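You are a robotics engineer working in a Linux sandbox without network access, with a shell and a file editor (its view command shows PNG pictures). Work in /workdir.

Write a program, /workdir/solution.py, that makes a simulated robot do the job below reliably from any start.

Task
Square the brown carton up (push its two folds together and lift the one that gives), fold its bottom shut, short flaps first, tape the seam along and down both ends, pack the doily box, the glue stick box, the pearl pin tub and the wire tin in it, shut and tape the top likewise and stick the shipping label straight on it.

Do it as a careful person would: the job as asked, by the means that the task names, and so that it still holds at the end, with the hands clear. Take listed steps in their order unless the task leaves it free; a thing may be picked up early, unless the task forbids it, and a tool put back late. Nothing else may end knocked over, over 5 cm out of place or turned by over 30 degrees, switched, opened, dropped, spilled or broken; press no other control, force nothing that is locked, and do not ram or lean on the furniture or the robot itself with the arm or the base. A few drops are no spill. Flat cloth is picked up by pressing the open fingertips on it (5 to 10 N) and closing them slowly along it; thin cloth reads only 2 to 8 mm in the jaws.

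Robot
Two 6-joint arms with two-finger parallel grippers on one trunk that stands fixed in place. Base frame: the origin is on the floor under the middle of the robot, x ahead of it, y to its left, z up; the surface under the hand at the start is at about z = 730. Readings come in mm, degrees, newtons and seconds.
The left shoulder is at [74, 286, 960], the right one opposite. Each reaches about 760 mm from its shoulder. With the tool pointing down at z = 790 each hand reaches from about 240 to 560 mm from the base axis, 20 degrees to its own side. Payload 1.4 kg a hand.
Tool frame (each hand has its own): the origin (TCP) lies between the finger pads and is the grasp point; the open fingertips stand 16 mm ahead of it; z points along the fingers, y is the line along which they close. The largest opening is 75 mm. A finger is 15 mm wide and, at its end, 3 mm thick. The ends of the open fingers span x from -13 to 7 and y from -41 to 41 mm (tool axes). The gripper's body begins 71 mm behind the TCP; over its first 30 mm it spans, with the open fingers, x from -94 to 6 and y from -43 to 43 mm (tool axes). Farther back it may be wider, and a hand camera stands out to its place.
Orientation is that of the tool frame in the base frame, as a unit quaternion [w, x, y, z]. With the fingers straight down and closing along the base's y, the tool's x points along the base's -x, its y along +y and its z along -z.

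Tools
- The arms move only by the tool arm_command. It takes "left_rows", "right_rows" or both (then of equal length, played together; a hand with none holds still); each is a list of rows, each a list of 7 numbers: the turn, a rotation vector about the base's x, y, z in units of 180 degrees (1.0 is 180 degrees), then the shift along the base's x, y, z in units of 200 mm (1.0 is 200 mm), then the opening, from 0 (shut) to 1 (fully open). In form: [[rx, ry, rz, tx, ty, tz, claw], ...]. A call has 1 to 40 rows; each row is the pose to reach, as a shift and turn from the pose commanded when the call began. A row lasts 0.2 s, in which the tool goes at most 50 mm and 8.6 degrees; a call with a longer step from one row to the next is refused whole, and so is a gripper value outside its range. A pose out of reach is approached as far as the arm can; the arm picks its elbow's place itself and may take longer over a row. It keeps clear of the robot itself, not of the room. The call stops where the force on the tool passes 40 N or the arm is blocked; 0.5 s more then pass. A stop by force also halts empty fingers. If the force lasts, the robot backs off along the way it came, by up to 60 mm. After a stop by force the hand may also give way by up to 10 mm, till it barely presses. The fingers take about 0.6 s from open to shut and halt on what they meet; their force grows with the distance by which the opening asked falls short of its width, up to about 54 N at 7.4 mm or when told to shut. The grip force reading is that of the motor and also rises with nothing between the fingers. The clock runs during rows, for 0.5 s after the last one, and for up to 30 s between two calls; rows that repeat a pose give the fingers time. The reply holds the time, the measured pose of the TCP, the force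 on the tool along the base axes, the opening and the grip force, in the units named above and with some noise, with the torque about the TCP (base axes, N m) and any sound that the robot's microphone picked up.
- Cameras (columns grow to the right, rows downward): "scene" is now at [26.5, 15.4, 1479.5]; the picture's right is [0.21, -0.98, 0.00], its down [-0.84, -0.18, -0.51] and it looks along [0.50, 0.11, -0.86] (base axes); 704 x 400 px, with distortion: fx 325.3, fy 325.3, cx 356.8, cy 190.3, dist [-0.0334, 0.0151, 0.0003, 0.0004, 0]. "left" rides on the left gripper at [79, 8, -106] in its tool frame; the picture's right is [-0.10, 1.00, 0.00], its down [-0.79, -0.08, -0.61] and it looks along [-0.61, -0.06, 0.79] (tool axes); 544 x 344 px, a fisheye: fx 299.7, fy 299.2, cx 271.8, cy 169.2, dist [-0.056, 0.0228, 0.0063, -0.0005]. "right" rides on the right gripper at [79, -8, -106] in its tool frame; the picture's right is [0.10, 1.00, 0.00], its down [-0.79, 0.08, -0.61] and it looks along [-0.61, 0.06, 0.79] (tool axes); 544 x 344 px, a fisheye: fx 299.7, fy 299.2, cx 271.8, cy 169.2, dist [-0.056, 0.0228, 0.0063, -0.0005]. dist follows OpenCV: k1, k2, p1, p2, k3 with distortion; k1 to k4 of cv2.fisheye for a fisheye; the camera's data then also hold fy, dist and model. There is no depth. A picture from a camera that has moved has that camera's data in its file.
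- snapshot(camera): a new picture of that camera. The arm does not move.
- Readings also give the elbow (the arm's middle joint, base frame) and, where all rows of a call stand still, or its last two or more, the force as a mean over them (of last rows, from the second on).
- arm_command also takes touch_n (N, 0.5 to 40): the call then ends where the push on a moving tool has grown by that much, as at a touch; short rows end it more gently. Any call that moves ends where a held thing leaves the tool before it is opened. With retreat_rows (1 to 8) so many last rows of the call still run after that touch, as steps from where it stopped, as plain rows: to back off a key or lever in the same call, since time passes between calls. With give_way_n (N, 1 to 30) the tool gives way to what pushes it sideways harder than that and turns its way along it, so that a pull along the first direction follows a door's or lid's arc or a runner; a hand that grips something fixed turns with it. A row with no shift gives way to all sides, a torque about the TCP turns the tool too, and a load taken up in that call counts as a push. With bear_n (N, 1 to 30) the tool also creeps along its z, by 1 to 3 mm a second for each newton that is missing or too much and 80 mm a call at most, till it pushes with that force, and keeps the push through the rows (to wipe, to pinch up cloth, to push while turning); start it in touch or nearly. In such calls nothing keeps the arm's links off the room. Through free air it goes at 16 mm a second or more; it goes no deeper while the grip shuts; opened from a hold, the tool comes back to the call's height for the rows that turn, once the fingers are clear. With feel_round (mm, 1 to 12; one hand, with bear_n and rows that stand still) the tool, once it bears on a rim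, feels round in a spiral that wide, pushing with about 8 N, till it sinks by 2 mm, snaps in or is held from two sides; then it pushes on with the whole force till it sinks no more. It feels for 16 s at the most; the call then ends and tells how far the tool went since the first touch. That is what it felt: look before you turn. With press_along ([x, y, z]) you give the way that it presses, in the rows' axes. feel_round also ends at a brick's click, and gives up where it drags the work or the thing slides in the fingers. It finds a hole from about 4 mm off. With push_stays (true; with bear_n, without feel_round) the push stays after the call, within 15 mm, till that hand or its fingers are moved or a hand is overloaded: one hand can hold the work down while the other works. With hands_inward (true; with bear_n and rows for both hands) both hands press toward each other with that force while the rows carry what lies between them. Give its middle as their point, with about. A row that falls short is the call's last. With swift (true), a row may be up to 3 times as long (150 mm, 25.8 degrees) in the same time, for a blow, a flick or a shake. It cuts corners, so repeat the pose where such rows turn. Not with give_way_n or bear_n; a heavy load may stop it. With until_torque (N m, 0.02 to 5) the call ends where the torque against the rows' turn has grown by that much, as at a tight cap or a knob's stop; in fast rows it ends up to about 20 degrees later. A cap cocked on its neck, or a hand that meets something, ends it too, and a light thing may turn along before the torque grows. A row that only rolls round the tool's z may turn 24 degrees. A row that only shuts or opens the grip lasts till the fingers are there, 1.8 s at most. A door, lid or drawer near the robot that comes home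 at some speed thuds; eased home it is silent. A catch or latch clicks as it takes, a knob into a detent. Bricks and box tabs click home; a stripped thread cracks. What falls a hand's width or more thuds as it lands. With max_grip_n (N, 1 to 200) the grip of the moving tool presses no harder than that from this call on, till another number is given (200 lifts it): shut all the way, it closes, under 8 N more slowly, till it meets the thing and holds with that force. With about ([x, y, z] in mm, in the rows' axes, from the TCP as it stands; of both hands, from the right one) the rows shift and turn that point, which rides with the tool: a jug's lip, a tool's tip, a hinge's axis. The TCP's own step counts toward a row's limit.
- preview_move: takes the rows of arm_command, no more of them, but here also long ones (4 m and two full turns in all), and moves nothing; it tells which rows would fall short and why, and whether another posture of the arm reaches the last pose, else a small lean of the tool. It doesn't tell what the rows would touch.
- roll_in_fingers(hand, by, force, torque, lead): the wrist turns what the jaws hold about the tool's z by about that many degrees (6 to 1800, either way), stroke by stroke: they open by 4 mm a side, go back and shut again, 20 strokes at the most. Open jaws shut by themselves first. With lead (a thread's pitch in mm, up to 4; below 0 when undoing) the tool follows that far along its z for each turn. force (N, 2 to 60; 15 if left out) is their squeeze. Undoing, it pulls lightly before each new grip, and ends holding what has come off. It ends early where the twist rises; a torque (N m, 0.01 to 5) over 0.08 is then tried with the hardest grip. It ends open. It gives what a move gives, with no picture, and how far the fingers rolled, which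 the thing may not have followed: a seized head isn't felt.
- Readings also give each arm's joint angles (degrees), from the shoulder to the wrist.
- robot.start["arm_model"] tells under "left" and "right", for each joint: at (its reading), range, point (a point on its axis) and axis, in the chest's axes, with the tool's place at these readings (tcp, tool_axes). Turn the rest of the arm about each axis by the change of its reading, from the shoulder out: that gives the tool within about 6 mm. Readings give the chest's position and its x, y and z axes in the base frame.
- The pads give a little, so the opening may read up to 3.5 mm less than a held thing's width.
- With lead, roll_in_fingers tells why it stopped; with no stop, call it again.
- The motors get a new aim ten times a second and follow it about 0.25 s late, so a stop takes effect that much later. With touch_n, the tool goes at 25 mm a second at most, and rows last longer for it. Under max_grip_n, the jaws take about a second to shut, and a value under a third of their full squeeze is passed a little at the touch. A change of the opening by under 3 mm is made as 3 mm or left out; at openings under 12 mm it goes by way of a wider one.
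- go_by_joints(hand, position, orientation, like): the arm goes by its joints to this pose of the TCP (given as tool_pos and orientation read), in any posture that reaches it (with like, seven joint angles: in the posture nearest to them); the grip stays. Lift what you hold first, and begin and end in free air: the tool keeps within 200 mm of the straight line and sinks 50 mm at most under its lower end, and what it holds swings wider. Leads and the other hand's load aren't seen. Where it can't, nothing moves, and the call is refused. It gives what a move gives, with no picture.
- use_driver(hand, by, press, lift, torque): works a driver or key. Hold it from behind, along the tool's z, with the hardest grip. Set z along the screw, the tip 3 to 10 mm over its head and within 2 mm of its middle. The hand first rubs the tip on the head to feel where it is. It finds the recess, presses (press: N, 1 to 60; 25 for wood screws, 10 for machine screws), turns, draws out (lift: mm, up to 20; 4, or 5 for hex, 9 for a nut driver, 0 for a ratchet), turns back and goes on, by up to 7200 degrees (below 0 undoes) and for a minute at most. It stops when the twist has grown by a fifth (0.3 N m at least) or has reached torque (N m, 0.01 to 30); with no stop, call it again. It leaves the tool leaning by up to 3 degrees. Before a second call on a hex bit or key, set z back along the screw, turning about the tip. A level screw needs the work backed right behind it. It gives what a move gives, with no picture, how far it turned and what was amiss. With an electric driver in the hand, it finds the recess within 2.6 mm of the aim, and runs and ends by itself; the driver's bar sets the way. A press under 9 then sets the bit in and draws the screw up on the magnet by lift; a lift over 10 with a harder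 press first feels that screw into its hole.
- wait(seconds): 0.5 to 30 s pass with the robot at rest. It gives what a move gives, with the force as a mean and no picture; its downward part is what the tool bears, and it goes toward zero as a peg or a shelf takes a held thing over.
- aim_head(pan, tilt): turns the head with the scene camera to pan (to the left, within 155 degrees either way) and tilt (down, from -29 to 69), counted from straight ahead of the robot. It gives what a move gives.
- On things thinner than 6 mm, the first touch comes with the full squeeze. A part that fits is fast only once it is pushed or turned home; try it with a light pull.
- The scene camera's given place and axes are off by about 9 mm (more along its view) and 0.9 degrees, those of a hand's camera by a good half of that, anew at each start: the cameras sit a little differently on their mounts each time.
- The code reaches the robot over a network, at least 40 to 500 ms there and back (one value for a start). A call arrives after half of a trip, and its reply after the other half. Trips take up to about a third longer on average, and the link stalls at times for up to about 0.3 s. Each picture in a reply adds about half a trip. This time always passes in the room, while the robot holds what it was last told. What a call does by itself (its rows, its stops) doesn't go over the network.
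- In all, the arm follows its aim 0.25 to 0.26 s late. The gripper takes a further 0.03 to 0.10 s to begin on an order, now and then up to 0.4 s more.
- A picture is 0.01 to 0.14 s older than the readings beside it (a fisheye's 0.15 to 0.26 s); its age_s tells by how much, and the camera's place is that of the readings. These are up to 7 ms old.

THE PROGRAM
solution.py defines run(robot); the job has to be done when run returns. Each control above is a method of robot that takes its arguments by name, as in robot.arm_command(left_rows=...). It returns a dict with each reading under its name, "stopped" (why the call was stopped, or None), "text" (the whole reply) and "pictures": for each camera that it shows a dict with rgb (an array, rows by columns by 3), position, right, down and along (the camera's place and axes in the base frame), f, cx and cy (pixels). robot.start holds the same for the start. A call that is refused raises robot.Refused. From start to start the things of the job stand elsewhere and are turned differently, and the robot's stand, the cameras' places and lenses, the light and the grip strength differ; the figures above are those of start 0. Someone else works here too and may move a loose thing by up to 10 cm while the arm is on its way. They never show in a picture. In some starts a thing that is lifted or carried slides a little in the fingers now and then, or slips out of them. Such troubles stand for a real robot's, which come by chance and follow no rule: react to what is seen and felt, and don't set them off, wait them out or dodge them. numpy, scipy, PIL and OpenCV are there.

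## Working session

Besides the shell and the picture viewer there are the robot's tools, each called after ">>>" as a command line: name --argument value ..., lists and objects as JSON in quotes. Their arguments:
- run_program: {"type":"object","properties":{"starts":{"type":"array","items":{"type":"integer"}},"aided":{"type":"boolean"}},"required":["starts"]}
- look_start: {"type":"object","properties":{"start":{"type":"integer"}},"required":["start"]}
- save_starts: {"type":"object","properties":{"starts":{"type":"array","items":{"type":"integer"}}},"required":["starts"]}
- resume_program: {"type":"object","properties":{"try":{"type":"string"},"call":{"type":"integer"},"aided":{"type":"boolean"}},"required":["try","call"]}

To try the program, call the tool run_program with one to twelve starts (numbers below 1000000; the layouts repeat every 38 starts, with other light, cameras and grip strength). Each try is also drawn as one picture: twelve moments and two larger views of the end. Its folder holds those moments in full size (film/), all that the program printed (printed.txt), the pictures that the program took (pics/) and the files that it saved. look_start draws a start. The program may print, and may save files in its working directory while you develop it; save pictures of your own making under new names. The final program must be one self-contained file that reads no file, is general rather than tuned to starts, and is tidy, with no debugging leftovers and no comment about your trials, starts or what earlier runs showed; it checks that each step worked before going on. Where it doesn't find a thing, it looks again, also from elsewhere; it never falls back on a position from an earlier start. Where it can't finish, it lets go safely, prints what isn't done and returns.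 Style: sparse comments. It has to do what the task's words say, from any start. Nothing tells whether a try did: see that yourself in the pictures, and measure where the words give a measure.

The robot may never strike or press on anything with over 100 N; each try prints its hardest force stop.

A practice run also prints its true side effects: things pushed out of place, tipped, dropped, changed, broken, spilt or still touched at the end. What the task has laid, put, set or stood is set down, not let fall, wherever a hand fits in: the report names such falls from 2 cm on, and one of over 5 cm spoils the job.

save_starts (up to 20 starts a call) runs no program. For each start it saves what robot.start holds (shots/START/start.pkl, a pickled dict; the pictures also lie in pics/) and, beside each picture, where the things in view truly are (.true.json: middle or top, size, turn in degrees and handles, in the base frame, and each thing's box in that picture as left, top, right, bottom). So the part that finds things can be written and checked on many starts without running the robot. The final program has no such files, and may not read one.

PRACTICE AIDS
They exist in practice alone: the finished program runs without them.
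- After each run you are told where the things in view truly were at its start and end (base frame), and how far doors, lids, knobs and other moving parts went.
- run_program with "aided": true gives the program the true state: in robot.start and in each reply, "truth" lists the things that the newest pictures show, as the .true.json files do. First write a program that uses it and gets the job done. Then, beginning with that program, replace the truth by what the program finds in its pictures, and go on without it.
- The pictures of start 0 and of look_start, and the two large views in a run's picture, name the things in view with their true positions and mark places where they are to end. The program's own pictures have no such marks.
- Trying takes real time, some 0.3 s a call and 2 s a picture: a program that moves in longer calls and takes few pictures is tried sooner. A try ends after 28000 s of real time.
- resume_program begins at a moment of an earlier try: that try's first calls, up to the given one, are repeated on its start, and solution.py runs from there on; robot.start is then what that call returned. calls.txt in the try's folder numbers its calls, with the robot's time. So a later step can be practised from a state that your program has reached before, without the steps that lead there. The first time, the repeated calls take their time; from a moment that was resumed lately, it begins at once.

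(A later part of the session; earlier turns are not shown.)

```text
truly, at the start (base frame, mm): brown carton middle [391.0, -15.0, 732.0], turned -64.0 degrees; doily box middle [280.0, 210.0, 746.0], turned -43.0 degrees; brown carton inside top [355.0, -33.0, 803.0], turned -64.0 degrees; glue stick box middle [380.0, 414.0, 741.0], turned -90.0 degrees; pearl pin tub middle [664.0, -210.0, 747.0], turned 4.0 degrees; wire tin middle [773.0, -369.0, 743.0], turned 49.0 degrees; shipping label middle [484.0, 299.0, 805.0], turned -97.0 degrees; brown carton left wall middle [378.0, 12.0, 738.0], turned to 2.0 degrees (shut 90.0, open 0.0); brown carton left bottom flap middle [308.0, -22.0, 738.0], turned to 0.0 degrees (shut 90.0, open 0.0); brown carton left top flap middle [447.0, 46.0, 738.0], turned to 0.0 degrees (shut 90.0, open 0.0); brown carton front bottom flap middle [318.0, -51.0, 732.0], turned to 0.0 degrees (shut 90.0, open 0.0); brown carton front top flap middle [464.0, 21.0, 732.0], turned to 0.0 degrees (shut 90.0, open 0.0); teal tape gun middle [507.0, -414.0, 759.0], turned 17.0 degrees; label feeder middle [510.0, 295.0, 767.0], turned -97.0 degrees; brown carton right bottom flap middle [396.0, -202.0, 734.0], turned to -0.0 degrees (shut 90.0, open 0.0); brown carton back bottom flap middle [380.0, -177.0, 741.0], turned to 0.0 degrees (shut 90.0, open 0.0)
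truly, at the end (base frame, mm): shipping label middle [404.0, -66.0, 825.0], turned -141.0 degrees; doily ruffle middle [285.0, 574.0, 769.0], turned 31.0 degrees; doily ruffle middle [202.0, 558.0, 769.0], turned -16.0 degrees; ribbon bow middle [390.0, 595.0, 762.0], turned 101.0 degrees; doily ruffle middle [268.0, 659.0, 769.0], turned -110.0 degrees; doily ruffle middle [186.0, 643.0, 769.0], turned -157.0 degrees; pick board middle [277.0, 617.0, 743.0], turned -79.0 degrees; label feeder middle [510.0, 295.0, 767.0], turned -97.0 degrees; doily ruffle middle [351.0, 675.0, 769.0], turned -63.0 degrees; teal tape gun middle [506.0, -413.0, 759.0], turned 17.0 degrees; brown carton back wall middle [368.0, -103.0, 777.0], turned to 92.7 degrees (shut 90.0, open 0.0); brown carton back top flap middle [396.0, -82.0, 823.0], turned to 90.2 degrees (shut 90.0, open 0.0); brown carton right top flap middle [462.0, -110.0, 819.0], turned to 90.3 degrees (shut 90.0, open 0.0); brown carton right wall middle [485.0, -138.0, 777.0], turned to 87.3 degrees (shut 90.0, open 0.0)
truly, parts that move: brown carton left wall turns from 90 (shut) to 0 (open) degrees: 2 at the start, 2 to 135 on the way, 87.3 at the end; brown carton left bottom flap turns from 90 (shut) to 0 (open) degrees: 0 at the start, -5 to 96.4 on the way, 89.7 at the end; brown carton left top flap turns from 90 (shut) to 0 (open) degrees: 0 at the start, -5.3 to 96.1 on the way, 89.9 at the end; brown carton front bottom flap turns from 90 (shut) to 0 (open) degrees: 0 at the start, -0.2 to 90.4 on the way, 90 at the end; brown carton front top flap turns from 90 (shut) to 0 (open) degrees: 0 at the start, -1.3 to 90.4 on the way, 90.2 at the end; brown carton right bottom flap turns from 90 (shut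) to 0 (open) degrees: -0 at the start, -0 to 161.9 on the way, 89.7 at the end; brown carton back bottom flap turns from 90 (shut) to 0 (open) degrees: 0 at the start, -1.3 to 90.3 on the way, 90 at the end; brown carton back top flap turns from 90 (shut) to 0 (open) degrees: 0 at the start, -1.1 to 90.4 on the way, 90.2 at the end
@269 taped [1.0, 1.0, 1.0] 0.3s
!! #298 Upset the glue stick box has moved confirm:129<take:55
@495 taped [1.0, 1.0, 1.0] 0.3s
  ~ label 0.7345210313796997 1.030297783933518
== done call 549 t1003 c[478, -11, 777] y-52 t90 bbf=90 btf=90 fbf=90 ftf=90 lbf=90 ltf=90 lw=87 rbf=90 rtf=90 | doily -19,-7,23 y7 t0 | glue -18,50,18 y6 t0 | pearl 3,2,56 y-42 t0 | wire -58,-6,52 y-89 t0 | shipping -6,-21,95 y-89 t0

start 1091: the program ran to its end; ended at 105 s after 93 calls; force stops 0; side effects: none; picture: runs/118_start1091/film.png
truly, at the start (base frame, mm): brown carton middle [370.0, -140.0, 732.0], turned -46.0 degrees; doily box middle [255.0, 150.0, 746.0], turned 28.0 degrees; brown carton inside top [342.0, -167.0, 803.0], turned -46.0 degrees; glue stick box middle [290.0, 306.0, 741.0], turned -171.0 degrees; pearl pin tub middle [640.0, -212.0, 747.0], turned -69.0 degrees; wire tin middle [660.0, -338.0, 743.0], turned -41.0 degrees; shipping label middle [576.0, 304.0, 805.0], turned -101.0 degrees; brown carton left bottom flap middle [293.0, -172.0, 738.0], turned to 0.0 degrees (shut 90.0, open 0.0); brown carton front bottom flap middle [312.0, -196.0, 732.0], turned to 0.0 degrees (shut 90.0, open 0.0); brown carton left wall middle [349.0, -118.0, 738.0], turned to 2.0 degrees (shut 90.0, open 0.0); brown carton back bottom flap middle [409.0, -297.0, 741.0], turned to 0.0 degrees (shut 90.0, open 0.0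); brown carton back wall middle [467.0, -240.0, 741.0], turned to 178.0 degrees (shut 90.0, open 0.0); brown carton left top flap middle [404.0, -64.0, 738.0], turned to 0.0 degrees (shut 90.0, open 0.0); brown carton front top flap middle [428.0, -83.0, 732.0], turned to 0.0 degrees (shut 90.0, open 0.0); brown carton back top flap middle [526.0, -183.0, 741.0], turned to 0.0 degrees (shut 90.0, open 0.0); teal tape gun middle [471.0, -450.0, 759.0], turned 21.0 degrees
truly, at the end (base frame, mm): brown carton middle [370.0, -140.0, 732.0], turned -46.0 degrees; doily box middle [255.0, 150.0, 746.0], turned 28.0 degrees; brown carton inside top [342.0, -167.0, 803.0], turned -46.0 degrees; glue stick box middle [290.0, 306.0, 741.0], turned -171.0 degrees; pearl pin tub middle [640.0, -212.0, 747.0], turned -69.0 degrees; wire tin middle [660.0, -338.0, 743.0], turned -41.0 degrees; shipping label middle [576.0, 304.0, 805.0], turned -101.0 degrees; doily ruffle middle [249.0, 539.0, 769.0], turned 31.0 degrees; ribbon bow middle [355.0, 559.0, 762.0], turned 101.0 degrees; doily ruffle middle [233.0, 623.0, 769.0], turned -110.0 degrees; pick board middle [241.0, 581.0, 743.0], turned -79.0 degrees; doily ruffle middle [316.0, 639.0, 769.0], turned -63.0 degrees; brown carton back bottom flap middle [409.0, -297.0, 741.0], turned to 0.0 degrees (shut 90.0, open 0.0); teal tape gun middle [471.0, -450.0, 759.0], turned 21.0 degrees; brown carton right bottom flap middle [433.0, -316.0, 734.0], turned to -0.0 degrees (shut 90.0, open 0.0); brown carton front bottom flap middle [312.0, -196.0, 732.0], turned to 0.0 degrees (shut 90.0, open 0.0)
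truly, parts that move: brown carton left bottom flap turns from 90 (shut) to 0 (open) degrees: 0 at the start, 0 to 0 on the way, 0 at the end; brown carton front bottom flap turns from 90 (shut) to 0 (open) degrees: 0 at the start, 0 to 0 on the way, 0 at the end; brown carton left wall turns from 90 (shut) to 0 (open) degrees: 2 at the start, 2 to 2 on the way, 2 at the end; brown carton back bottom flap turns from 90 (shut) to 0 (open) degrees: 0 at the start, 0 to 0 on the way, 0 at the end; brown carton back wall turns from 90 (shut) to 0 (open) degrees: 178 at the start, 178 to 178 on the way, 178 at the end; brown carton left top flap turns from 90 (shut) to 0 (open) degrees: 0 at the start, 0 to 0 on the way, 0 at the end; brown carton front top flap turns from 90 (shut) to 0 (open) degrees: 0 at the start, 0 to 0 on the way, 0 at the end; brown carton back top flap turns from 90 (shut) to 0 (open) degrees: 0 at the start, 0 to 0 on the way, 0 at the end
!! #93 Stuck the doily box can't be found find:116<survey:101
STUCK in 0 finding the things c[370, -140, 732] y-46 t0 lw=2
```

```bash
cd /workdir; ls; wc -l dev/*.py; cat dev/shapes.py
```

```text
build.py
dev
dev_bak_100
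dev_bak_106
final.py
full.py
old
pics
runs
shots
solution.py
start0
tmp
   477 dev/core.py
   259 dev/dbg.py
   206 dev/eyes.py
    16 dev/hm.py
   355 dev/job.py
   298 dev/main.py
     9 dev/mask.py
    23 dev/montage.py
    24 dev/overlay.py
   259 dev/pack.py
    76 dev/room.py
    13 dev/see.py
   211 dev/shapes.py
    15 dev/t_kin.py
     6 dev/t_views.py
   219 dev/tape.py
    31 dev/truecam.py
   138 dev/vision.py
    18 dev/walls.py
  2653 total
from vision import *
from scipy.ndimage import binary_fill_holes, map_coordinates

CELL = 4.0
PALE = 0.3  # paper and walls are less brown than this
GRID = np.stack(np.meshgrid(np.arange(60, 960, CELL), np.arange(-720, 640, CELL), [TABLE], indexing='ij'), -1)[:, :, 0]


def block(x, y, length, width, low, high):
    edge = np.linspace(-0.5, 0.5, 5)
    ring = [(a, b) for a in edge for b in edge if max(abs(a), abs(b)) == 0.5]
    return np.array([(x + a * length, y + b * width, z) for a, b in ring for z in (low, high)])


def drum(x, y, radius, low, high):
    return np.array([vec(x, y, z) + heading(a) * radius for a in range(0, 360, 15) for z in (low, high)])


# The convex coloured parts of each thing, in its own frame.
PARTS = {DOILIES: [('pink', block(0, 0, 105, 54, 0, 32))], GLUE: [('purple', block(0, 0, 108, 40, 0, 22))],
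         TUB: [('teal', drum(0, 0, 26, 27, 35))], TIN: [('yellow', drum(0, 0, 25.5, 0, 26))],
         GUN: [('teal', drum(36.5, 10, 36.5, 55, 55)), ('teal', block(-90, -17, 127, 20, 11, 47))],
         UPTURNED_GUN: [('teal', np.minimum(drum(36.5, -10, 34, 54, 54), (99, -20, 99))), ('teal', block(-95, 17, 117, 19, 8, 42))],
         LABEL: [('white', block(0, 0, 76, 114, 75, 75))] * 2 + [('black', block(0, 26, 110, 108, 75, 75))],
         FLAT: [('card', block(70, 0, 347, 232, 0, 7))]}


def placed(name, x):
    T, at = turn(Z, x[2]).T, vec(x[0], x[1], TABLE)
    return [(colour, at + pts @ T) for colour, pts in PARTS[name]]


def climb(score, x, steps, finest):
    x, scale = np.array(x, float), 1.0
    best = score(x)
    while scale > finest:
        moved = False
        for step in np.diag(steps)[np.flatnonzero(steps)] * scale:
            for sign in (1, -1):
                while (value := score(x + sign * step)) > best + 1e-3:
                    x, best, moved = x + sign * step, value, True
        scale /= 1 if moved else 2
    return x


def table_tint(cams):
    """The colour of the bare table in one camera's pictures."""
    tints = []
    for cam in cams:
        px = np.stack(np.meshgrid(*(np.arange(0, n, 3) for n in cam.rgb.shape[1::-1])), -1)
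        tint = chroma(cv2.blur(cam.rgb, (3, 3)))[::3, ::3]
        good = (cam.rays(px)[..., 2] < -0.2) & (np.abs(cam.on_plane(px, TABLE)[..., :2] - (450, -50)) < (220, 400)).all(2)
        tints.append(tint[good & (cam.rgb[::3, ::3].mean(2) > 85) & (np.abs(tint).max(2) < 0.3)])
    tint = np.vstack(tints)
    warmth = tint[:, 0] - tint[:, 1]
    return np.median(tint[warmth < np.percentile(warmth, 10) + 0.08], 0)


def cells(points):
    """The map's row and column of each point."""
    index = np.rint((points[..., :2] - GRID[0, 0, :2]) / CELL).astype(int)
    return tuple(np.moveaxis(np.clip(index, 0, np.array(GRID.shape[:2]) - 1), -1, 0))


def room_in(mask):
    """For each cell of a map, how far it lies inside the mask."""
    return cv2.distanceTransform(np.pad(mask, 1).astype(np.uint8), cv2.DIST_L2, 5)[1:-1, 1:-1] * CELL


class View:
    """The colours in a picture, counted from the table's, for laying outlines over them."""

    def __init__(self, cam, reference, backdrop=False):
        self.cam, self.backdrop = cam, backdrop
        self.tint = (chroma(cam.rgb) - reference).astype(np.float32)
        self.light = cam.rgb.mean(2, dtype=np.float32)
        soft = cv2.blur(self.tint, (3, 3))
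        self.table = (soft[..., 0] - soft[..., 1] < 0.12) & (np.linalg.norm(soft, axis=2) < 0.2) & (self.light > 70)
        self.level = float(np.median(self.light[self.table])) if self.table.sum() > 500 else 180.0
        self.table &= (self.light > self.level / 2) & (self.light < 249)
        self.dark = (self.light < self.level * 0.55) & (np.linalg.norm(soft, axis=2) < 0.36)
        self.shares, self.sums = {}, {}
        cam.warmth = (self.tint[..., 0] - self.tint[..., 1]) / 0.78

    def share(self, colour):
        """How much of each pixel has this colour; print on it counts with it."""
        if colour not in self.shares:
            if colour in ('white', 'black'):
                share = np.clip((self.light / self.level - 0.6) / 0.5, 0, 1) * (np.linalg.norm(self.tint, axis=2) < 0.4)
                share = 1 - share if colour == 'black' else share
            else:
                value, floor = self.measure(colour)
                pale = PALE if colour == 'card' else 0.0
                peak, low = (f(cv2.blur(value, (2, 2)), np.ones((5, 5))) for f in (cv2.dilate, cv2.erode))
                low = np.minimum(low, pale)
                share = np.clip((value - low) / (np.maximum(peak, floor) - low) * 1.5 - 0.25, 0, 1) * (peak > pale * 1.2)
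            if colour != 'black':
                solid = (share > 0.5).astype(np.uint8)
                solid = solid if colour == 'white' else cv2.morphologyEx(solid, cv2.MORPH_CLOSE, np.ones((3, 3)))
                solid = solid if colour == 'white' else binary_fill_holes(solid).astype(np.uint8)
                share = np.maximum(share, cv2.erode(solid, np.ones((3, 3))))
            self.shares[colour] = share.astype(np.float32)
        return self.shares[colour]

    def measure(self, colour):
        """A value that is high on this colour, and the least that a clear patch of it has."""
        red, blue = self.tint[..., 0], self.tint[..., 1]
        lit = np.clip(self.light / 25 - 1, 0, 1)
        if colour == 'teal':
            glossy = np.minimum(-red - blue, 0.3) * (red < -0.03) * (self.light > 0.6 * self.level)
            return np.maximum(-red * lit, glossy), 0.3
        if colour == 'paper':
            return np.clip(0.62 - red + blue, 0, 0.3) * ~self.dark * (self.light > 0.8 * self.level), 0.3
        magenta = np.maximum(0.8 * red + 0.6 * blue, 0) * lit
        warm = np.maximum(0.5 * red - 0.87 * blue, 0) * lit
        weight = (magenta if colour in ('pink', 'purple') else warm) ** 4
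        core = cv2.blur(self.tint * weight[..., None], (5, 5)) / (cv2.blur(weight, (5, 5)) + 1e-9)[..., None]
        if colour in ('pink', 'purple'):
            hue = np.degrees(np.arctan2(core[..., 1] + 0.1, core[..., 0] - 0.08))
            low, high = (-8, 33) if colour == 'pink' else (33, 80)
            return magenta * (low < hue) * (hue < high), 0.2
        hue, strength = np.degrees(np.arctan2(core[..., 1], core[..., 0])), np.linalg.norm(core, axis=2)
        yellow = (-95 < hue) & (hue < -68) & (strength > 0.5)
        if colour == 'yellow':
            return warm * yellow, 0.6
        brown = warm * (-85 < hue) * (hue < -38) * ~yellow * ~self.dark
        return (np.maximum(brown - 0.55, 0), 0.22) if colour == 'tape' else (np.minimum(brown, 0.5), 0.46)

    def inside(self, colour, pts):
        """Within the outline of a convex body: pixels of that colour, pixels that are surely not, and all."""
        if colour not in self.sums:
            share = self.share(colour)
            bare = cv2.dilate(self.table.astype(np.uint8), np.ones((5, 5))) > 0
            against = (1 - share) * np.where(bare | (colour in ('white', 'black')), 1, np.where(self.dark, 0.05, 0.3))
            telling = np.logical_not(self.backdrop) if colour == 'card' else 1
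            self.sums[colour] = [np.cumsum(np.pad(a * telling, 1), 1) for a in (share, against)]
        hull = cv2.convexHull(self.cam.project(pts).astype(np.float32))[:, 0].astype(float)
        hull = np.vstack([hull, hull[:1]])
        along = np.r_[0, np.cumsum(np.linalg.norm(np.diff(hull, axis=0), axis=1))]
        at = np.union1d(along, np.linspace(0, along[-1], int(min(along[-1] / 1.5, 600)) + 2))
        x, y = (np.interp(at, along, hull[:, k]) for k in (0, 1))
        dy, x, y = np.diff(y), (x[1:] + x[:-1]) / 2, (y[1:] + y[:-1]) / 2
        return vec(*(map_coordinates(a, [y + 1, x + 0.5], order=1, mode='nearest') @ dy for a in self.sums[colour]), x @ dy)

    def cover(self, parts):
        return sum(self.inside(colour, pts) for colour, pts in parts)

    def match(self, model, starts, steps, cost=lambda x: 0.0):
        """The x that puts the parts model(x) best on their colours."""
        def score(x):
            right, wrong, _ = self.cover(model(x))
            return right - wrong - cost(x)

        rough = [climb(score, x, steps, 0.4) for x in sorted(starts, key=score)[-6:]]
        return climb(score, max(rough, key=score), np.array(steps) / 4, 0.1)

    def blobs(self, colour, height, least=25):
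        """The patches of a colour: their place at this height and their pixel count."""
        count, _, stats, middles = cv2.connectedComponentsWithStats((self.share(colour) > 0.5).astype(np.uint8))
        return [(self.cam.on_plane(middles[k], TABLE + height), stats[k, 4]) for k in range(1, count)
                if stats[k, 4] >= least and self.cam.rays(middles[k])[2] < -0.1]

    def plan(self, picture, height=0.0):
        """The picture as a map of the plane at this height."""
        px = self.cam.project(GRID + Z * height).astype(np.float32)
        ahead = (GRID + Z * height - self.cam.p) @ self.cam.R[:, 2] > 30
        return cv2.remap(picture.astype(np.float32), px[..., 0], px[..., 1], cv2.INTER_LINEAR) * ahead

    def label_starts(self, allowed):
        """Where a white patch of the label's size has black on three sides."""
        white = self.plan(self.share('white'), 75)
        near = GRID[:45, :45] - GRID[22, 22] + Z * TABLE
        best = []
        for yaw in range(-180, 0, 10):
            feeder, label = (gaps(near, part[None]) for part in prisms(LABEL, 0 * Z, yaw))
            paper, rim = label < -2, (label > 4) & (feeder < -4)
            fit = cv2.filter2D(white, -1, paper / paper.sum() - rim / rim.sum()) * allowed(GRID)
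            best.append((fit.max(), *GRID.reshape(-1, 3)[fit.argmax(), :2], yaw))
        return [max(best)[1:]]

    def worth(self, name, x):
        """From 0 to 1: how well the picture shows the thing at this place."""
        parts = placed(name, x)
        right, wrong, area = self.cover(parts[:1] if name == LABEL else parts)
        if name == LABEL:
            black, _, top = self.inside(*parts[2])
            return right / area * min(1, black / top / 0.36)
        return (right + (area - right - wrong) / 4) / area

    def refine(self, name, starts):
        return self.match(lambda x: placed(name, x), starts, (6, 6, 0 if name in ROUND else 6))

    def locate(self, name, allowed):
        """The likeliest place (x, y, yaw) of a thing on the table, after its worth."""
        if name == LABEL:
            x = self.refine(name, self.label_starts(allowed))
            return self.worth(name, x), x
        colour, pts = PARTS[name][0]
        middle = pts.mean(0)
        turns = (0,) if name in ROUND else range(0, 360, 8) if name in (GUN, UPTURNED_GUN) else range(-160, 0, 45)
        found = [(0.0, np.zeros(3))]
        for at, count in self.blobs(colour, middle[2]):
            starts = [vec(*(at - turn(Z, yaw) @ middle)[:2], yaw) for yaw in turns]
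            if allowed(at) and 0.25 < count / self.inside(*placed(name, starts[0])[0])[2] < 1.9:
                x = self.refine(name, starts)
                explained = min(1, self.inside(*placed(name, x)[0])[0] / count * 1.15)
                found.append((self.worth(name, x) * explained ** 2, x))
        worth, x = max(found, key=lambda f: f[0])
        if name == FLAT and wrap(x[2]) > 0:
            x = x + vec(*(heading(x[2]) * WIDTH)[:2], 180)
        return worth, vec(*x[:2], wrap(x[2]))
```

```bash
cd /workdir; cat dev/eyes.py; cat dev/main.py
```

```text
from shapes import *

AHEAD = (0, 60)
ARM_SPREAD = vec(1.2, 0.6, 1, 3, 2, 2, 9, 9, 4, 0.5, 0.5, 1)
LENS_SPREAD = {'scene': vec(9, 9, 12, 0.9, 0.9, 0.9), 'left': vec(5, 5, 6, 0.5, 0.5, 0.5), 'right': vec(5, 5, 6, 0.5, 0.5, 0.5)}
POSTURES = {
    'left': ((350, 140, 890, 20, -25, -40), (260, -90, 870, 10, 10, -45), (250, -90, 950, -5, 5, -20),
             (300, 90, 850, -60, 30, 0), (370, -120, 850, -80, 50, -10), (380, 140, 870, -80, 25, -15),
             (410, 30, 870, -85, -20, 40), (380, 20, 860, -65, 55, 30)),
    'right': ((360, -110, 850, 35, 55, 25), (330, -210, 880, 30, 10, 25), (260, 150, 920, -45, 35, 45),
              (280, 20, 920, -20, -15, 40), (250, -30, 970, -40, -15, 5), (285, -230, 940, -45, 15, 45),
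              (400, -50, 860, -30, 50, 0), (330, -240, 940, 40, 0, -45))}
LEAST_WORTH = {GUN: 0.5, UPTURNED_GUN: 0.38}
OPEN, SPRUNG, SHUT = (0, 0, 0, 0), (90, 90, 50, 50), (90, 90, 90, 90)


def place(x):
    return vec(x[0], x[1], TABLE), float(x[2])


def apart(a, b, period=360):
    """Between two places: the distance and the turn."""
    return vec(np.linalg.norm((a[0] - b[0])[:2]), abs(wrap(a[1] - b[1], period)))


class Eyes:
    def __init__(self, rig):
        self.rig = rig
        self.head = None
        self.tints = {}
        self.places, self.lies, self.doubted = {}, {}, {}
        self.bare = self.extent = np.ones(GRID.shape[:2], bool)
        self.backdrop = False  # where the head's usual picture is brown without the carton

    def view(self, name):
        cam = self.rig.snap(name)
        if name not in self.tints:
            self.tints[name] = table_tint([cam])
        return View(cam, self.tints[name], self.backdrop if name == 'scene' and self.head == AHEAD else False)

    def look(self, way=AHEAD):
        if way != self.head:
            self.head = way
            self.rig.state = self.rig.robot.aim_head(pan=float(way[0]), tilt=float(way[1]))
        return self.view('scene')

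    def on_table(self, points):
        beyond = cv2.distanceTransform((~self.extent).astype(np.uint8), cv2.DIST_L2, 5) * CELL
        return (beyond[cells(points)] < 25) & (np.abs(points[..., :2] - (540, -40)) < (410, 680)).all(-1)

    def blocks(self, *but):
        return np.vstack([prisms(self.lies.get(name, name), *at) for name, at in self.places.items() if name not in but])

    def map_table(self, view):
        """Finds where the table is bare and how far it extends."""
        bare = cv2.morphologyEx((view.plan(view.table) > 0.5).astype(np.uint8), cv2.MORPH_OPEN, np.ones((3, 3)))
        _, patch = cv2.connectedComponents(bare)
        middle = np.bincount(patch[(np.abs(GRID[..., :2] - (450, -50)) < (170, 350)).all(2) & (bare > 0)])
        self.bare = np.isin(patch, np.flatnonzero(middle > 150))
        hull = cv2.convexHull(cv2.findNonZero(self.bare.astype(np.uint8)))
        self.extent = cv2.fillConvexPoly(np.zeros_like(bare), hull, 1) > 0
        glare = self.extent & (view.plan(view.light >= 245) > 0.5)
        self.bare = cv2.morphologyEx((self.bare | glare).astype(np.uint8), cv2.MORPH_CLOSE, np.ones((3, 3))) > 0

    def find_poster(self, view):
        """The largest pale patch on the table; its long near edge is the poster's foot."""
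        brown = cv2.dilate((view.share('card') > 0.3).astype(np.uint8), np.ones((3, 3)))
        own = cv2.convexHull(view.cam.project(footprint(prisms(FLAT, *self.places[FLAT]) + (0, 0, 0, 50, 50, 0, 0))).astype(np.int32))
        self.backdrop = cv2.fillConvexPoly(brown, own, 0) > 0
        pale = view.plan((view.light > 0.8 * view.level) & ~view.table & (np.linalg.norm(view.tint, axis=2) < 0.36)) > 0.5
        pale = cv2.morphologyEx((pale & (room_in(self.extent) > 8)).astype(np.uint8), cv2.MORPH_OPEN, np.ones((3, 3)))
        count, patch, stats, _ = cv2.connectedComponentsWithStats(pale)
        if count > 1 and stats[1:, 4].max() * CELL ** 2 > 15000:
            pts = GRID[patch == 1 + stats[1:, 4].argmax()]
            depth = {yaw: pts @ heading(yaw) - np.percentile(pts @ heading(yaw), 1) for yaw in range(-55, 56)}
            yaw = max(depth, key=lambda yaw: np.sum(np.abs(depth[yaw]) < 8))
            u, v = axes(yaw)
            foot = pts[np.abs(depth[yaw] - 6) < 10]
            self.places[POSTER] = u * (foot @ u).min() + v * ((foot @ v).min() + (foot @ v).max()) / 2 + Z * TABLE, yaw

    def note(self, view, name):
        """Looks for a thing in a picture and keeps its place and the way it lies."""
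        def allowed(points):  # the gun's hub looks like the tub's lid
            on_gun = name == TUB and GUN in self.places and gaps(points, prisms(self.lies[GUN], *self.places[GUN])) < -10
            return self.on_table(points) & np.logical_not(on_gun)

        best = 0.0
        for lie in (name, *FALLEN.get(name, ())):
            worth, x = view.locate(lie, allowed)
            if best < 0.25 and worth - LEAST_WORTH.get(lie, 0.62) > best:
                best, self.places[name], self.lies[name] = worth - LEAST_WORTH.get(lie, 0.62), place(x), lie
        return best > 0

    def survey(self, names):
        view = self.look()
        self.map_table(view)
        for name in names:
            if name == POSTER:
                self.find_poster(view)
            elif not self.note(view, name):
                self.find(name)

    def find(self, name):
        """With the head first, then with the hands' cameras from above."""
        for way in (AHEAD, (30, 55), (-30, 55)):
            if self.note(self.look(way), name):
                return self.places[name]
        for h, side in (('left', 1), ('right', -1))[::1 if name in (DOILIES, GLUE, LABEL) else -1]:
            for x, y, yaw, pitch in ((420, 280, 0, 5), (470, 130, -20, 0), (330, 300, 0, -25)):
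                self.rig.follow({h: [(*self.rig.eased(h, vec(x, y * side, 1030), down(yaw * side, pitch)), 75)]}, step=45)
                if found := self.note(self.view(h), name):
                    break
            self.rig.home(h)
            if found:
                return self.places[name]
        raise Stuck(f"the {name} can't be found")

    def confirm(self, h, name, trust=0.6):
        """Checks with a hand's camera that a thing is still at its place, and corrects that a little."""
        view = self.view(h)
        c, yaw = self.places[name]
        x = view.refine(self.lies[name], [vec(*c[:2], yaw)])
        right, wrong, area = view.cover(placed(self.lies[name], x)[:2 if name == LABEL else None])
        shift, turned = apart(place(x), (c, yaw))
        if right < 0.12 * area or wrong > (0.3 if self.lies[name] == name else 0.6) * right or shift > 16 or turned > 10:
            before, self.doubted[name] = self.doubted.get(name), (c, yaw)
            if before and max(apart(before, (c, yaw), 180)) < 6:  # the head has since seen it there again
                return c, yaw
            raise Upset(f'the {name} has moved')
        self.places[name] = place(vec(*c[:2], yaw) * (1 - trust) + x * trust)
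        return self.places[name]

    def calibrate(self):
        """Pictures of the flat carton from many postures tell where the hands and cameras truly are."""
        rig = self.rig
        c, yaw = self.find(FLAT)
        cams = [self.look(way).cam for way in ((-25, 55), (20, 66), AHEAD)]
        shift = np.clip(c + 70 * heading(yaw) - (380, -80, TABLE), (-5, -70, 0), (50, 60, 0))
        for h in HANDS:
            own = []
            for posture in POSTURES[h]:
                with suppress(Short):
                    rig.move(h, *rig.eased(h, posture[:3] + shift, down(*posture[3:]), 4), 75, step=45, spin=8)
                own.append(rig.snap(h))
            rig.home(h)
            self.tints[h] = table_tint(own)
            cams += [View(cam, self.tints[h]).cam for cam in own]
        if max(apart(self.find(FLAT), (c, yaw))) > 4:
            raise Upset('the carton has moved')
        self.solve(cams, c, yaw)

    def solve(self, cams, c, yaw):
        rig = self.rig
        names = ('scene', *HANDS)
        spread = np.concatenate([vec(30, 30, 10), *(LENS_SPREAD[n] for n in names), ARM_SPREAD, ARM_SPREAD])

        def split(x):
            return dict(zip(names, x[3:21].reshape(3, 6))), dict(zip(HANDS, x[21:].reshape(2, 12)))

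        def model(x):
            lens, arm = split(x)
            return (lying(c + vec(*x[:2], 0), yaw + x[2], 2.1),
                    [rig.viewpoint(cam, lens[cam.name], arm.get(cam.name)) for cam in cams])

        x, share = fit(cams, model, np.zeros(45), lambda x: x / spread, (80, 55, 35, 20, 12, 6, 3, 3))
        if share < 0.25:
            raise Upset("the pictures of the carton don't agree")
        rig.lens_error, arm = split(x)
        for h in HANDS:
            rig.kin[h].error = arm[h]
            rig.aim[h] = rig.kin[h].true(*rig.order[h])
        return x, share

    def carton(self, shape, guesses, loose=(), view=None):
        """Fits shape(c, yaw, skew, further values) to the head's picture.

        guesses: (c, yaw, skew) to begin from; loose: the further values as they are expected.
        Returns c, yaw, skew, these values and how well the outline agrees (0 to 1).
        """
        view = view or self.look()

        def model(x):
            return [('card', corners(shape(*place(x), x[3], *([x[4:]] if len(loose) else []))))]

        def cost(x):
            return np.sum((x[4:] - loose) ** 2) / 60 + 50 * max(0, 2 - x[3])

        starts = [vec(*c[:2], yaw, skew, *loose) for c, yaw, skew in guesses]
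        x = view.match(model, starts, (8, 8, 5, 6) + (0,) * len(loose), cost)
        if len(loose):
            x = view.match(model, [x], (2, 2, 1, 2) + (8,) * len(loose), cost)
        pts = model(x)[0][1]
        right, wrong, area = view.inside('card', pts)
        middle = pts.mean(0)
        spill = view.inside('card', middle + (pts - middle) * 1.15)[0] - right
        there = right > 0.25 * area and self.on_table(middle)
        return *place(x), x[3], x[4:], 1 - (wrong + spill) / (0.2 * area) if there else 0.0

    def expect(self, shape, c, yaw, skew, slack=12):
        """Checks, with the hands already near, that the carton is still at its place."""
        view = self.look()
        x = view.match(lambda x: [('card', corners(shape(*place(x), skew)))], [vec(*c[:2], yaw)], (6, 6, 3),
                       lambda x: 2 * np.hypot(*(x[:2] - c[:2])) + 2 * abs(x[2] - yaw))
        if (apart(place(x), (c, yaw)) > vec(slack, slack / 1.5)).any():
            raise Upset('the carton has moved')
        return x
from pack import *


class Job(Folder, Taper, Packer, Labeller):
    def __init__(self, rig):
        super().__init__(rig, Eyes(rig))
        self.carton = None  # its place and skew when last seen
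        self.gun_home = self.gun_park = None
        self.gathered = set()

    def attempt(self, step, *args, times=7):
        """Runs a step again, from a fresh look, as often as it is upset."""
        for _ in range(times):
            try:
                return step(*args)
            except Upset as upset:
                reason = str(upset)
                self.withdraw()
        raise Stuck(reason)

    def withdraw(self):
        """Puts down what is held, frees the fingers and brings both hands home."""
        rig = self.rig
        for _ in range(3):
            try:
                rig.wait(1.5)
                if self.held and rig.opening(HAND_FOR[self.held[0]]) > SIZE[self.held[0]][1] - 8:
                    h, (c, way) = HAND_FOR[self.held[0]], self.eyes.places[self.held[0]]
                    p, R = self.holding(c, way)
                    rig.follow({h: [rig.eased(h, p + Z * max(25, rig.aim[h][0][2] - p[2]), R), (p + Z * 25, R)]})
                    self.set_down(c, way, 25)
                self.held = None
                if self.hold and rig.opening('right') > 10:
                    rig.rise('right', 80)
                    self.park_gun()
                self.hold_gun(None)
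                rig.follow({h: [(*rig.pose(h), min(75, rig.opening(h) + 12))] * 2 for h in HANDS}, max_grip_n=200)
                rig.follow({h: [(rig.aim[h][0] + Z * 30 - rig.aim[h][1][:, 2] * 25, rig.aim[h][1])] if rig.aim[h][0][2] < 990
                            else [rig.aim[h]] for h in HANDS}, step=12)
                return self.home()
            except Upset:
                continue

    def fitted(self, shape, view, loose=()):
        """A shape of the carton fitted to the picture, near its last place or else wherever there is card."""
        eyes = self.eyes
        found = eyes.carton(shape, [self.carton], loose, view)
        if found[4] < 0.6:
            c, yaw, skew = self.carton
            middle = corners(shape(*self.carton, *[loose][:len(loose) > 0])).mean(0)
            blobs = [at for at, _ in view.blobs('card', middle[2] - TABLE, 1500) if eyes.on_table(at)]
            for at in blobs:
                guesses = [(c + (at - middle) * [1, 1, 0], yaw + more, skew) for more in (-30, 0, 30)]
                guesses += [(c, yaw, other) for other in (2, 30, 80) if shape is lying]
                found = max(found, eyes.carton(shape, guesses, loose, view), key=lambda fit: fit[4])
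        return found

    def see(self, shape, loose=()):
        """Looks whether the carton has this shape, and keeps its place if so."""
        found = self.fitted(shape, self.eyes.look(), loose)
        if found[4] < 0.45:
            return None
        self.carton = found[:3]
        return found

    def standing(self, level, flaps, goal=None):
        """Where the upright carton is; it is brought to the goal first if it stands far from that."""
        for _ in range(3):
            found = self.see(lambda c, yaw, skew, flaps: upright(c, yaw, skew, level, flaps), flaps)
            if not found:
                raise Stuck("the carton doesn't stand as it should")
            c, yaw, skew = self.carton
            self.eyes.places[CARTON] = c, yaw
            if goal is None or (apart((c, yaw), (goal, YAW)) < (vec(15, 6) if goal is FINISH else vec(26, 9))).all():
                return found
            self.slide(c, yaw, goal, level - 40, lambda: self.eyes.expect(lambda *at: upright(*at, level, flaps), c, yaw, skew))
            self.carton = goal, YAW, skew
            self.home()
        raise Upset("the carton can't be brought to its place")

    def at_packing(self, name):
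        """The prisms that will stand about when this item is packed."""
        gone = list(BED)[:list(BED).index(name) + 1]
        gun = prisms(GUN, *self.gun_park or self.gun_home)
        return np.vstack([self.eyes.blocks(*gone, GUN, FLAT, CARTON), gun, prisms(CARTON, PACKING, YAW)])

    def make_way(self, zone, gather=False):
        """Moves the items out of the zone; with gather, also those that couldn't be taken from straight above."""
        eyes = self.eyes
        items = [name for name in SIZE if name in eyes.places]
        eyes.survey(items)
        for last in (False, True):
            for name in sorted(items, key=lambda name: eyes.places[name][0][0]):
                inside = gaps(footprint(prisms(name, *eyes.places[name])), zone).min() < 10
                if inside or gather and name not in self.gathered and not self.grasps(name, *eyes.places[name], UPRIGHT, self.at_packing(name)):
                    if self.relocate(name, zone, self.at_packing(name)):
                        self.gathered.add(name)
                    elif inside and last:
                        raise (Upset if self.draw_out(name) else Stuck)(f"the {name} can't be moved out of the way")

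    def get_ready(self):
        eyes = self.eyes
        self.home()
        eyes.survey([FLAT])
        eyes.calibrate()
        eyes.survey([FLAT, GUN, LABEL, POSTER, *SIZE])
        self.gun_home = eyes.places[GUN]
        self.carton = *eyes.places[FLAT], 2.0

    def squaring_place(self):
        """Near the usual one, with room for the hands beside what must stay where it is."""
        fixed = footprint(self.eyes.blocks(FLAT, *SIZE))
        spots = [(SQUARING[0] + vec(x, y, 0), SQUARING[1] + more) for x in (0, -12, 12) for y in range(0, 121, 10) for more in (0, -6, 6)]
        return max(spots, key=lambda at: 4 * min(gaps(fixed, squaring_zone(*at, 58)).min(), 14) - np.dot(apart(at, SQUARING), (0.3, 1)))

    def square(self):
        eyes = self.eyes
        for _ in range(5):
            if not self.see(lying):
                raise Stuck("the carton doesn't lie as it should")
            c, yaw, skew = self.carton
            eyes.places[FLAT] = c, yaw
            if skew > 55:
                return
            goal = self.squaring_place()
            way = [prisms(FLAT, c + (goal[0] - c) * t, yaw + (goal[1] - yaw) * t) for t in (0.25, 0.5, 0.75)]
            self.make_way(np.vstack([*way, squaring_zone(*goal, 35), turning_zone()]))
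            if (apart((c, yaw), goal) < vec(16, 6)).all():
                self.square_up(c, yaw)
                self.carton = c, yaw, 80.0
            else:
                self.slide_flat(c, yaw, *goal)
                self.carton = *goal, 2.0
            self.home()
        raise Stuck("the carton can't be squared up")

    def stand(self):
        self.eyes.places.pop(FLAT, None)
        if self.see(lying):
            c, yaw, skew = self.carton
            self.stand_up(c, yaw, TALL, BENCH, lambda: self.eyes.expect(lying, c, yaw, skew))
            self.home()
        self.carton = BENCH, YAW, 85.0
        self.standing(TALL, OPEN)

    def shut_flaps(self, level, goal):
        self.shut(*self.standing(level, OPEN, goal)[:3], level)
        self.home()
        self.carton = *self.carton[:2], 90.0
        self.standing(level, SPRUNG)

    def park(self):
        """Gets the gun to lie, out of the carton's way, so that it can be taken with the grip for taping."""
        eyes = self.eyes
        for _ in range(6):
            gun, lie = eyes.find(GUN), eyes.lies[GUN]
            fixed = eyes.blocks(GUN, *SIZE)
            if self.gun_park and (apart(gun, self.gun_park) < vec(18, 6)).all():
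                if lie == GUN:
                    return
                self.take_gun(FLIPPING_GRIP)
                self.flip_gun(gun[1])
                self.lay_gun(self.gun_park)
            elif grips := self.gun_grips(gun, lie, fixed):
                self.gun_park, grip = self.parking(self.gun_park or gun, grips)
                hands = under([gun_grip(gun, grip), gun_grip(self.gun_park, TAPING_GRIP)], 35)
                self.make_way(np.vstack([prisms(GUN, *self.gun_park), prisms(lie, *self.gun_park), hands, turning_zone()]), gather=True)
                self.take_gun(grip)
                self.carry_gun(self.gun_park)
                self.lay_gun(self.gun_park)
            elif plan := self.drag_plan(GUN, vec(*prisms(lie, *gun)[1, :2], TABLE + 57), lambda *at: self.gun_grips(at, lie, fixed), fixed):
                way = [prisms(lie, gun[0] + plan[-1] * t, gun[1]) for t in np.linspace(0.2, 1, 5)]
                self.make_way(np.vstack([*way, turning_zone()]))
                self.drag(GUN, *plan)
            else:
                break
            self.home()
        raise Stuck("the tape gun can't be got at")

    def park_gun(self):
        p, R = gun_grip(self.gun_park, self.hold)
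        self.rig.move('right', *self.rig.eased('right', p + Z * 200, R, 6), carrying=True)
        self.lay_gun(self.gun_park)

    def tape_seam(self, level, goal):
        self.standing(level, SPRUNG)
        self.park()
        c, yaw, _, flaps, _ = self.standing(level, SPRUNG, goal)
        self.take_gun(TAPING_GRIP)
        self.tape(c, yaw, level, flaps)
        self.park_gun()
        self.home()
        if min(self.taped(*self.standing(level, SHUT)[:2], level)) < 0.75:
            raise Upset("the tape doesn't run along the whole seam and down both ends")

    def turn_over(self):
        eyes = self.eyes

        def on_end(*at):
            return upright(*at, TALL, SHUT)

        for _ in range(10):
            view = eyes.look()
            (c, yaw, skew, _, agreement), shape = max(((self.fitted(shape, view), shape) for shape in (on_end, tipped)),
                                                      key=lambda fit: fit[0][4])
            if agreement < 0.45:
                raise Stuck("the carton doesn't stand as it should")
            self.carton = c, yaw, skew
            if shape is on_end and seam_share(view, c, yaw, TALL) < 0.5:
                return
            check = partial(eyes.expect, shape, c, yaw, skew)
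            due, height = (BENCH, 105) if shape is on_end else (HALFWAY, 73)
            if (apart((c, yaw), (due, YAW)) > vec(26, 9)).any():
                self.slide(c, yaw, due, height, check)
            elif shape is on_end:
                self.tip(c, yaw, check)
                due = HALFWAY
            else:
                self.stand_up(c, yaw, LOW, PACKING, check)
                due = PACKING
            self.carton = due, YAW, 90.0
            self.home()
        raise Stuck("the carton can't be turned over")

    def pack(self, name):
        eyes = self.eyes
        for _ in range(6):
            c, yaw, skew = self.standing(LOW, OPEN, PACKING)[:3]
            if not eyes.note(eyes.look(), name) or gaps(eyes.places[name][0], prisms(CARTON, c, yaw)) < 12:
                if self.packed(name, c, yaw):
                    return
                eyes.find(name)
            if ways := self.grasps(name, *eyes.places[name], UPRIGHT, eyes.blocks(name)):
                self.take(name, *ways[0])
                self.stow(c, yaw, lambda: eyes.expect(lambda *at: upright(*at, LOW, OPEN), c, yaw, skew))
                if self.packed(name, c, yaw):
                    return
            elif not self.relocate(name, prisms(CARTON, c, yaw), eyes.blocks(name)) and not self.draw_out(name):
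                break
        raise Stuck(f"the {name} can't be brought into the carton")

    def return_gun(self):
        eyes = self.eyes
        self.park()
        blocks = eyes.blocks(GUN)
        for grip in self.gun_grips(eyes.places[GUN], GUN, blocks):
            if self.gun_fits(self.gun_home, grip, blocks) >= 0:
                self.take_gun(grip)
                self.carry_gun(self.gun_home)
                self.lay_gun(self.gun_home)
                self.home()
                if (apart(eyes.find(GUN), self.gun_home) > vec(25, 12)).any():
                    raise Upset("the tape gun isn't back at its place")
                return

    def label(self):
        eyes = self.eyes
        for _ in range(4):
            turned, share = paper_on(eyes.look(), *self.standing(LOW, SHUT)[:2])
            trace('label', turned, share)
            if share > 0.3:
                if share < 0.85 or abs(turned) > 8:
                    raise Stuck("the label doesn't lie straight on the carton")
                return
            self.standing(LOW, SHUT, FINISH)
            eyes.find(LABEL)
            hold = self.take_label()
            self.see(lambda *at: upright(*at, LOW, SHUT))
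            self.lay_label(*self.carton[:2], hold)
            self.home()
        raise Stuck("the label can't be brought onto the carton")

    def steps(self):
        return [('finding the things', self.get_ready),
                ('squaring the carton up', self.square),
                ('standing the carton up', self.stand),
                ('folding the bottom shut', self.shut_flaps, TALL, BENCH),
                ('getting the tape gun ready', self.park),
                ('taping the bottom', self.tape_seam, TALL, BENCH),
                ('turning the carton over', self.turn_over),
                *((f'packing the {name}', self.pack, name) for name in BED),
                ('folding the top shut', self.shut_flaps, LOW, FINISH),
                ('taping the top', self.tape_seam, LOW, FINISH),
                ('sticking the label on', self.label),
                ('putting the tape gun back', self.return_gun)]


def run(robot):
    job = Job(Rig(robot))
    steps = job.steps()
    for k, (_, *step) in enumerate(steps):
        try:
            job.attempt(*step)
        except (Stuck, robot.Refused) as reason:
            job.withdraw()
            print(f'Stopped: {reason}. Not done:', ', '.join(step[0] for step in steps[k:]))
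            return
    print('The carton is packed, taped and labelled.')
```

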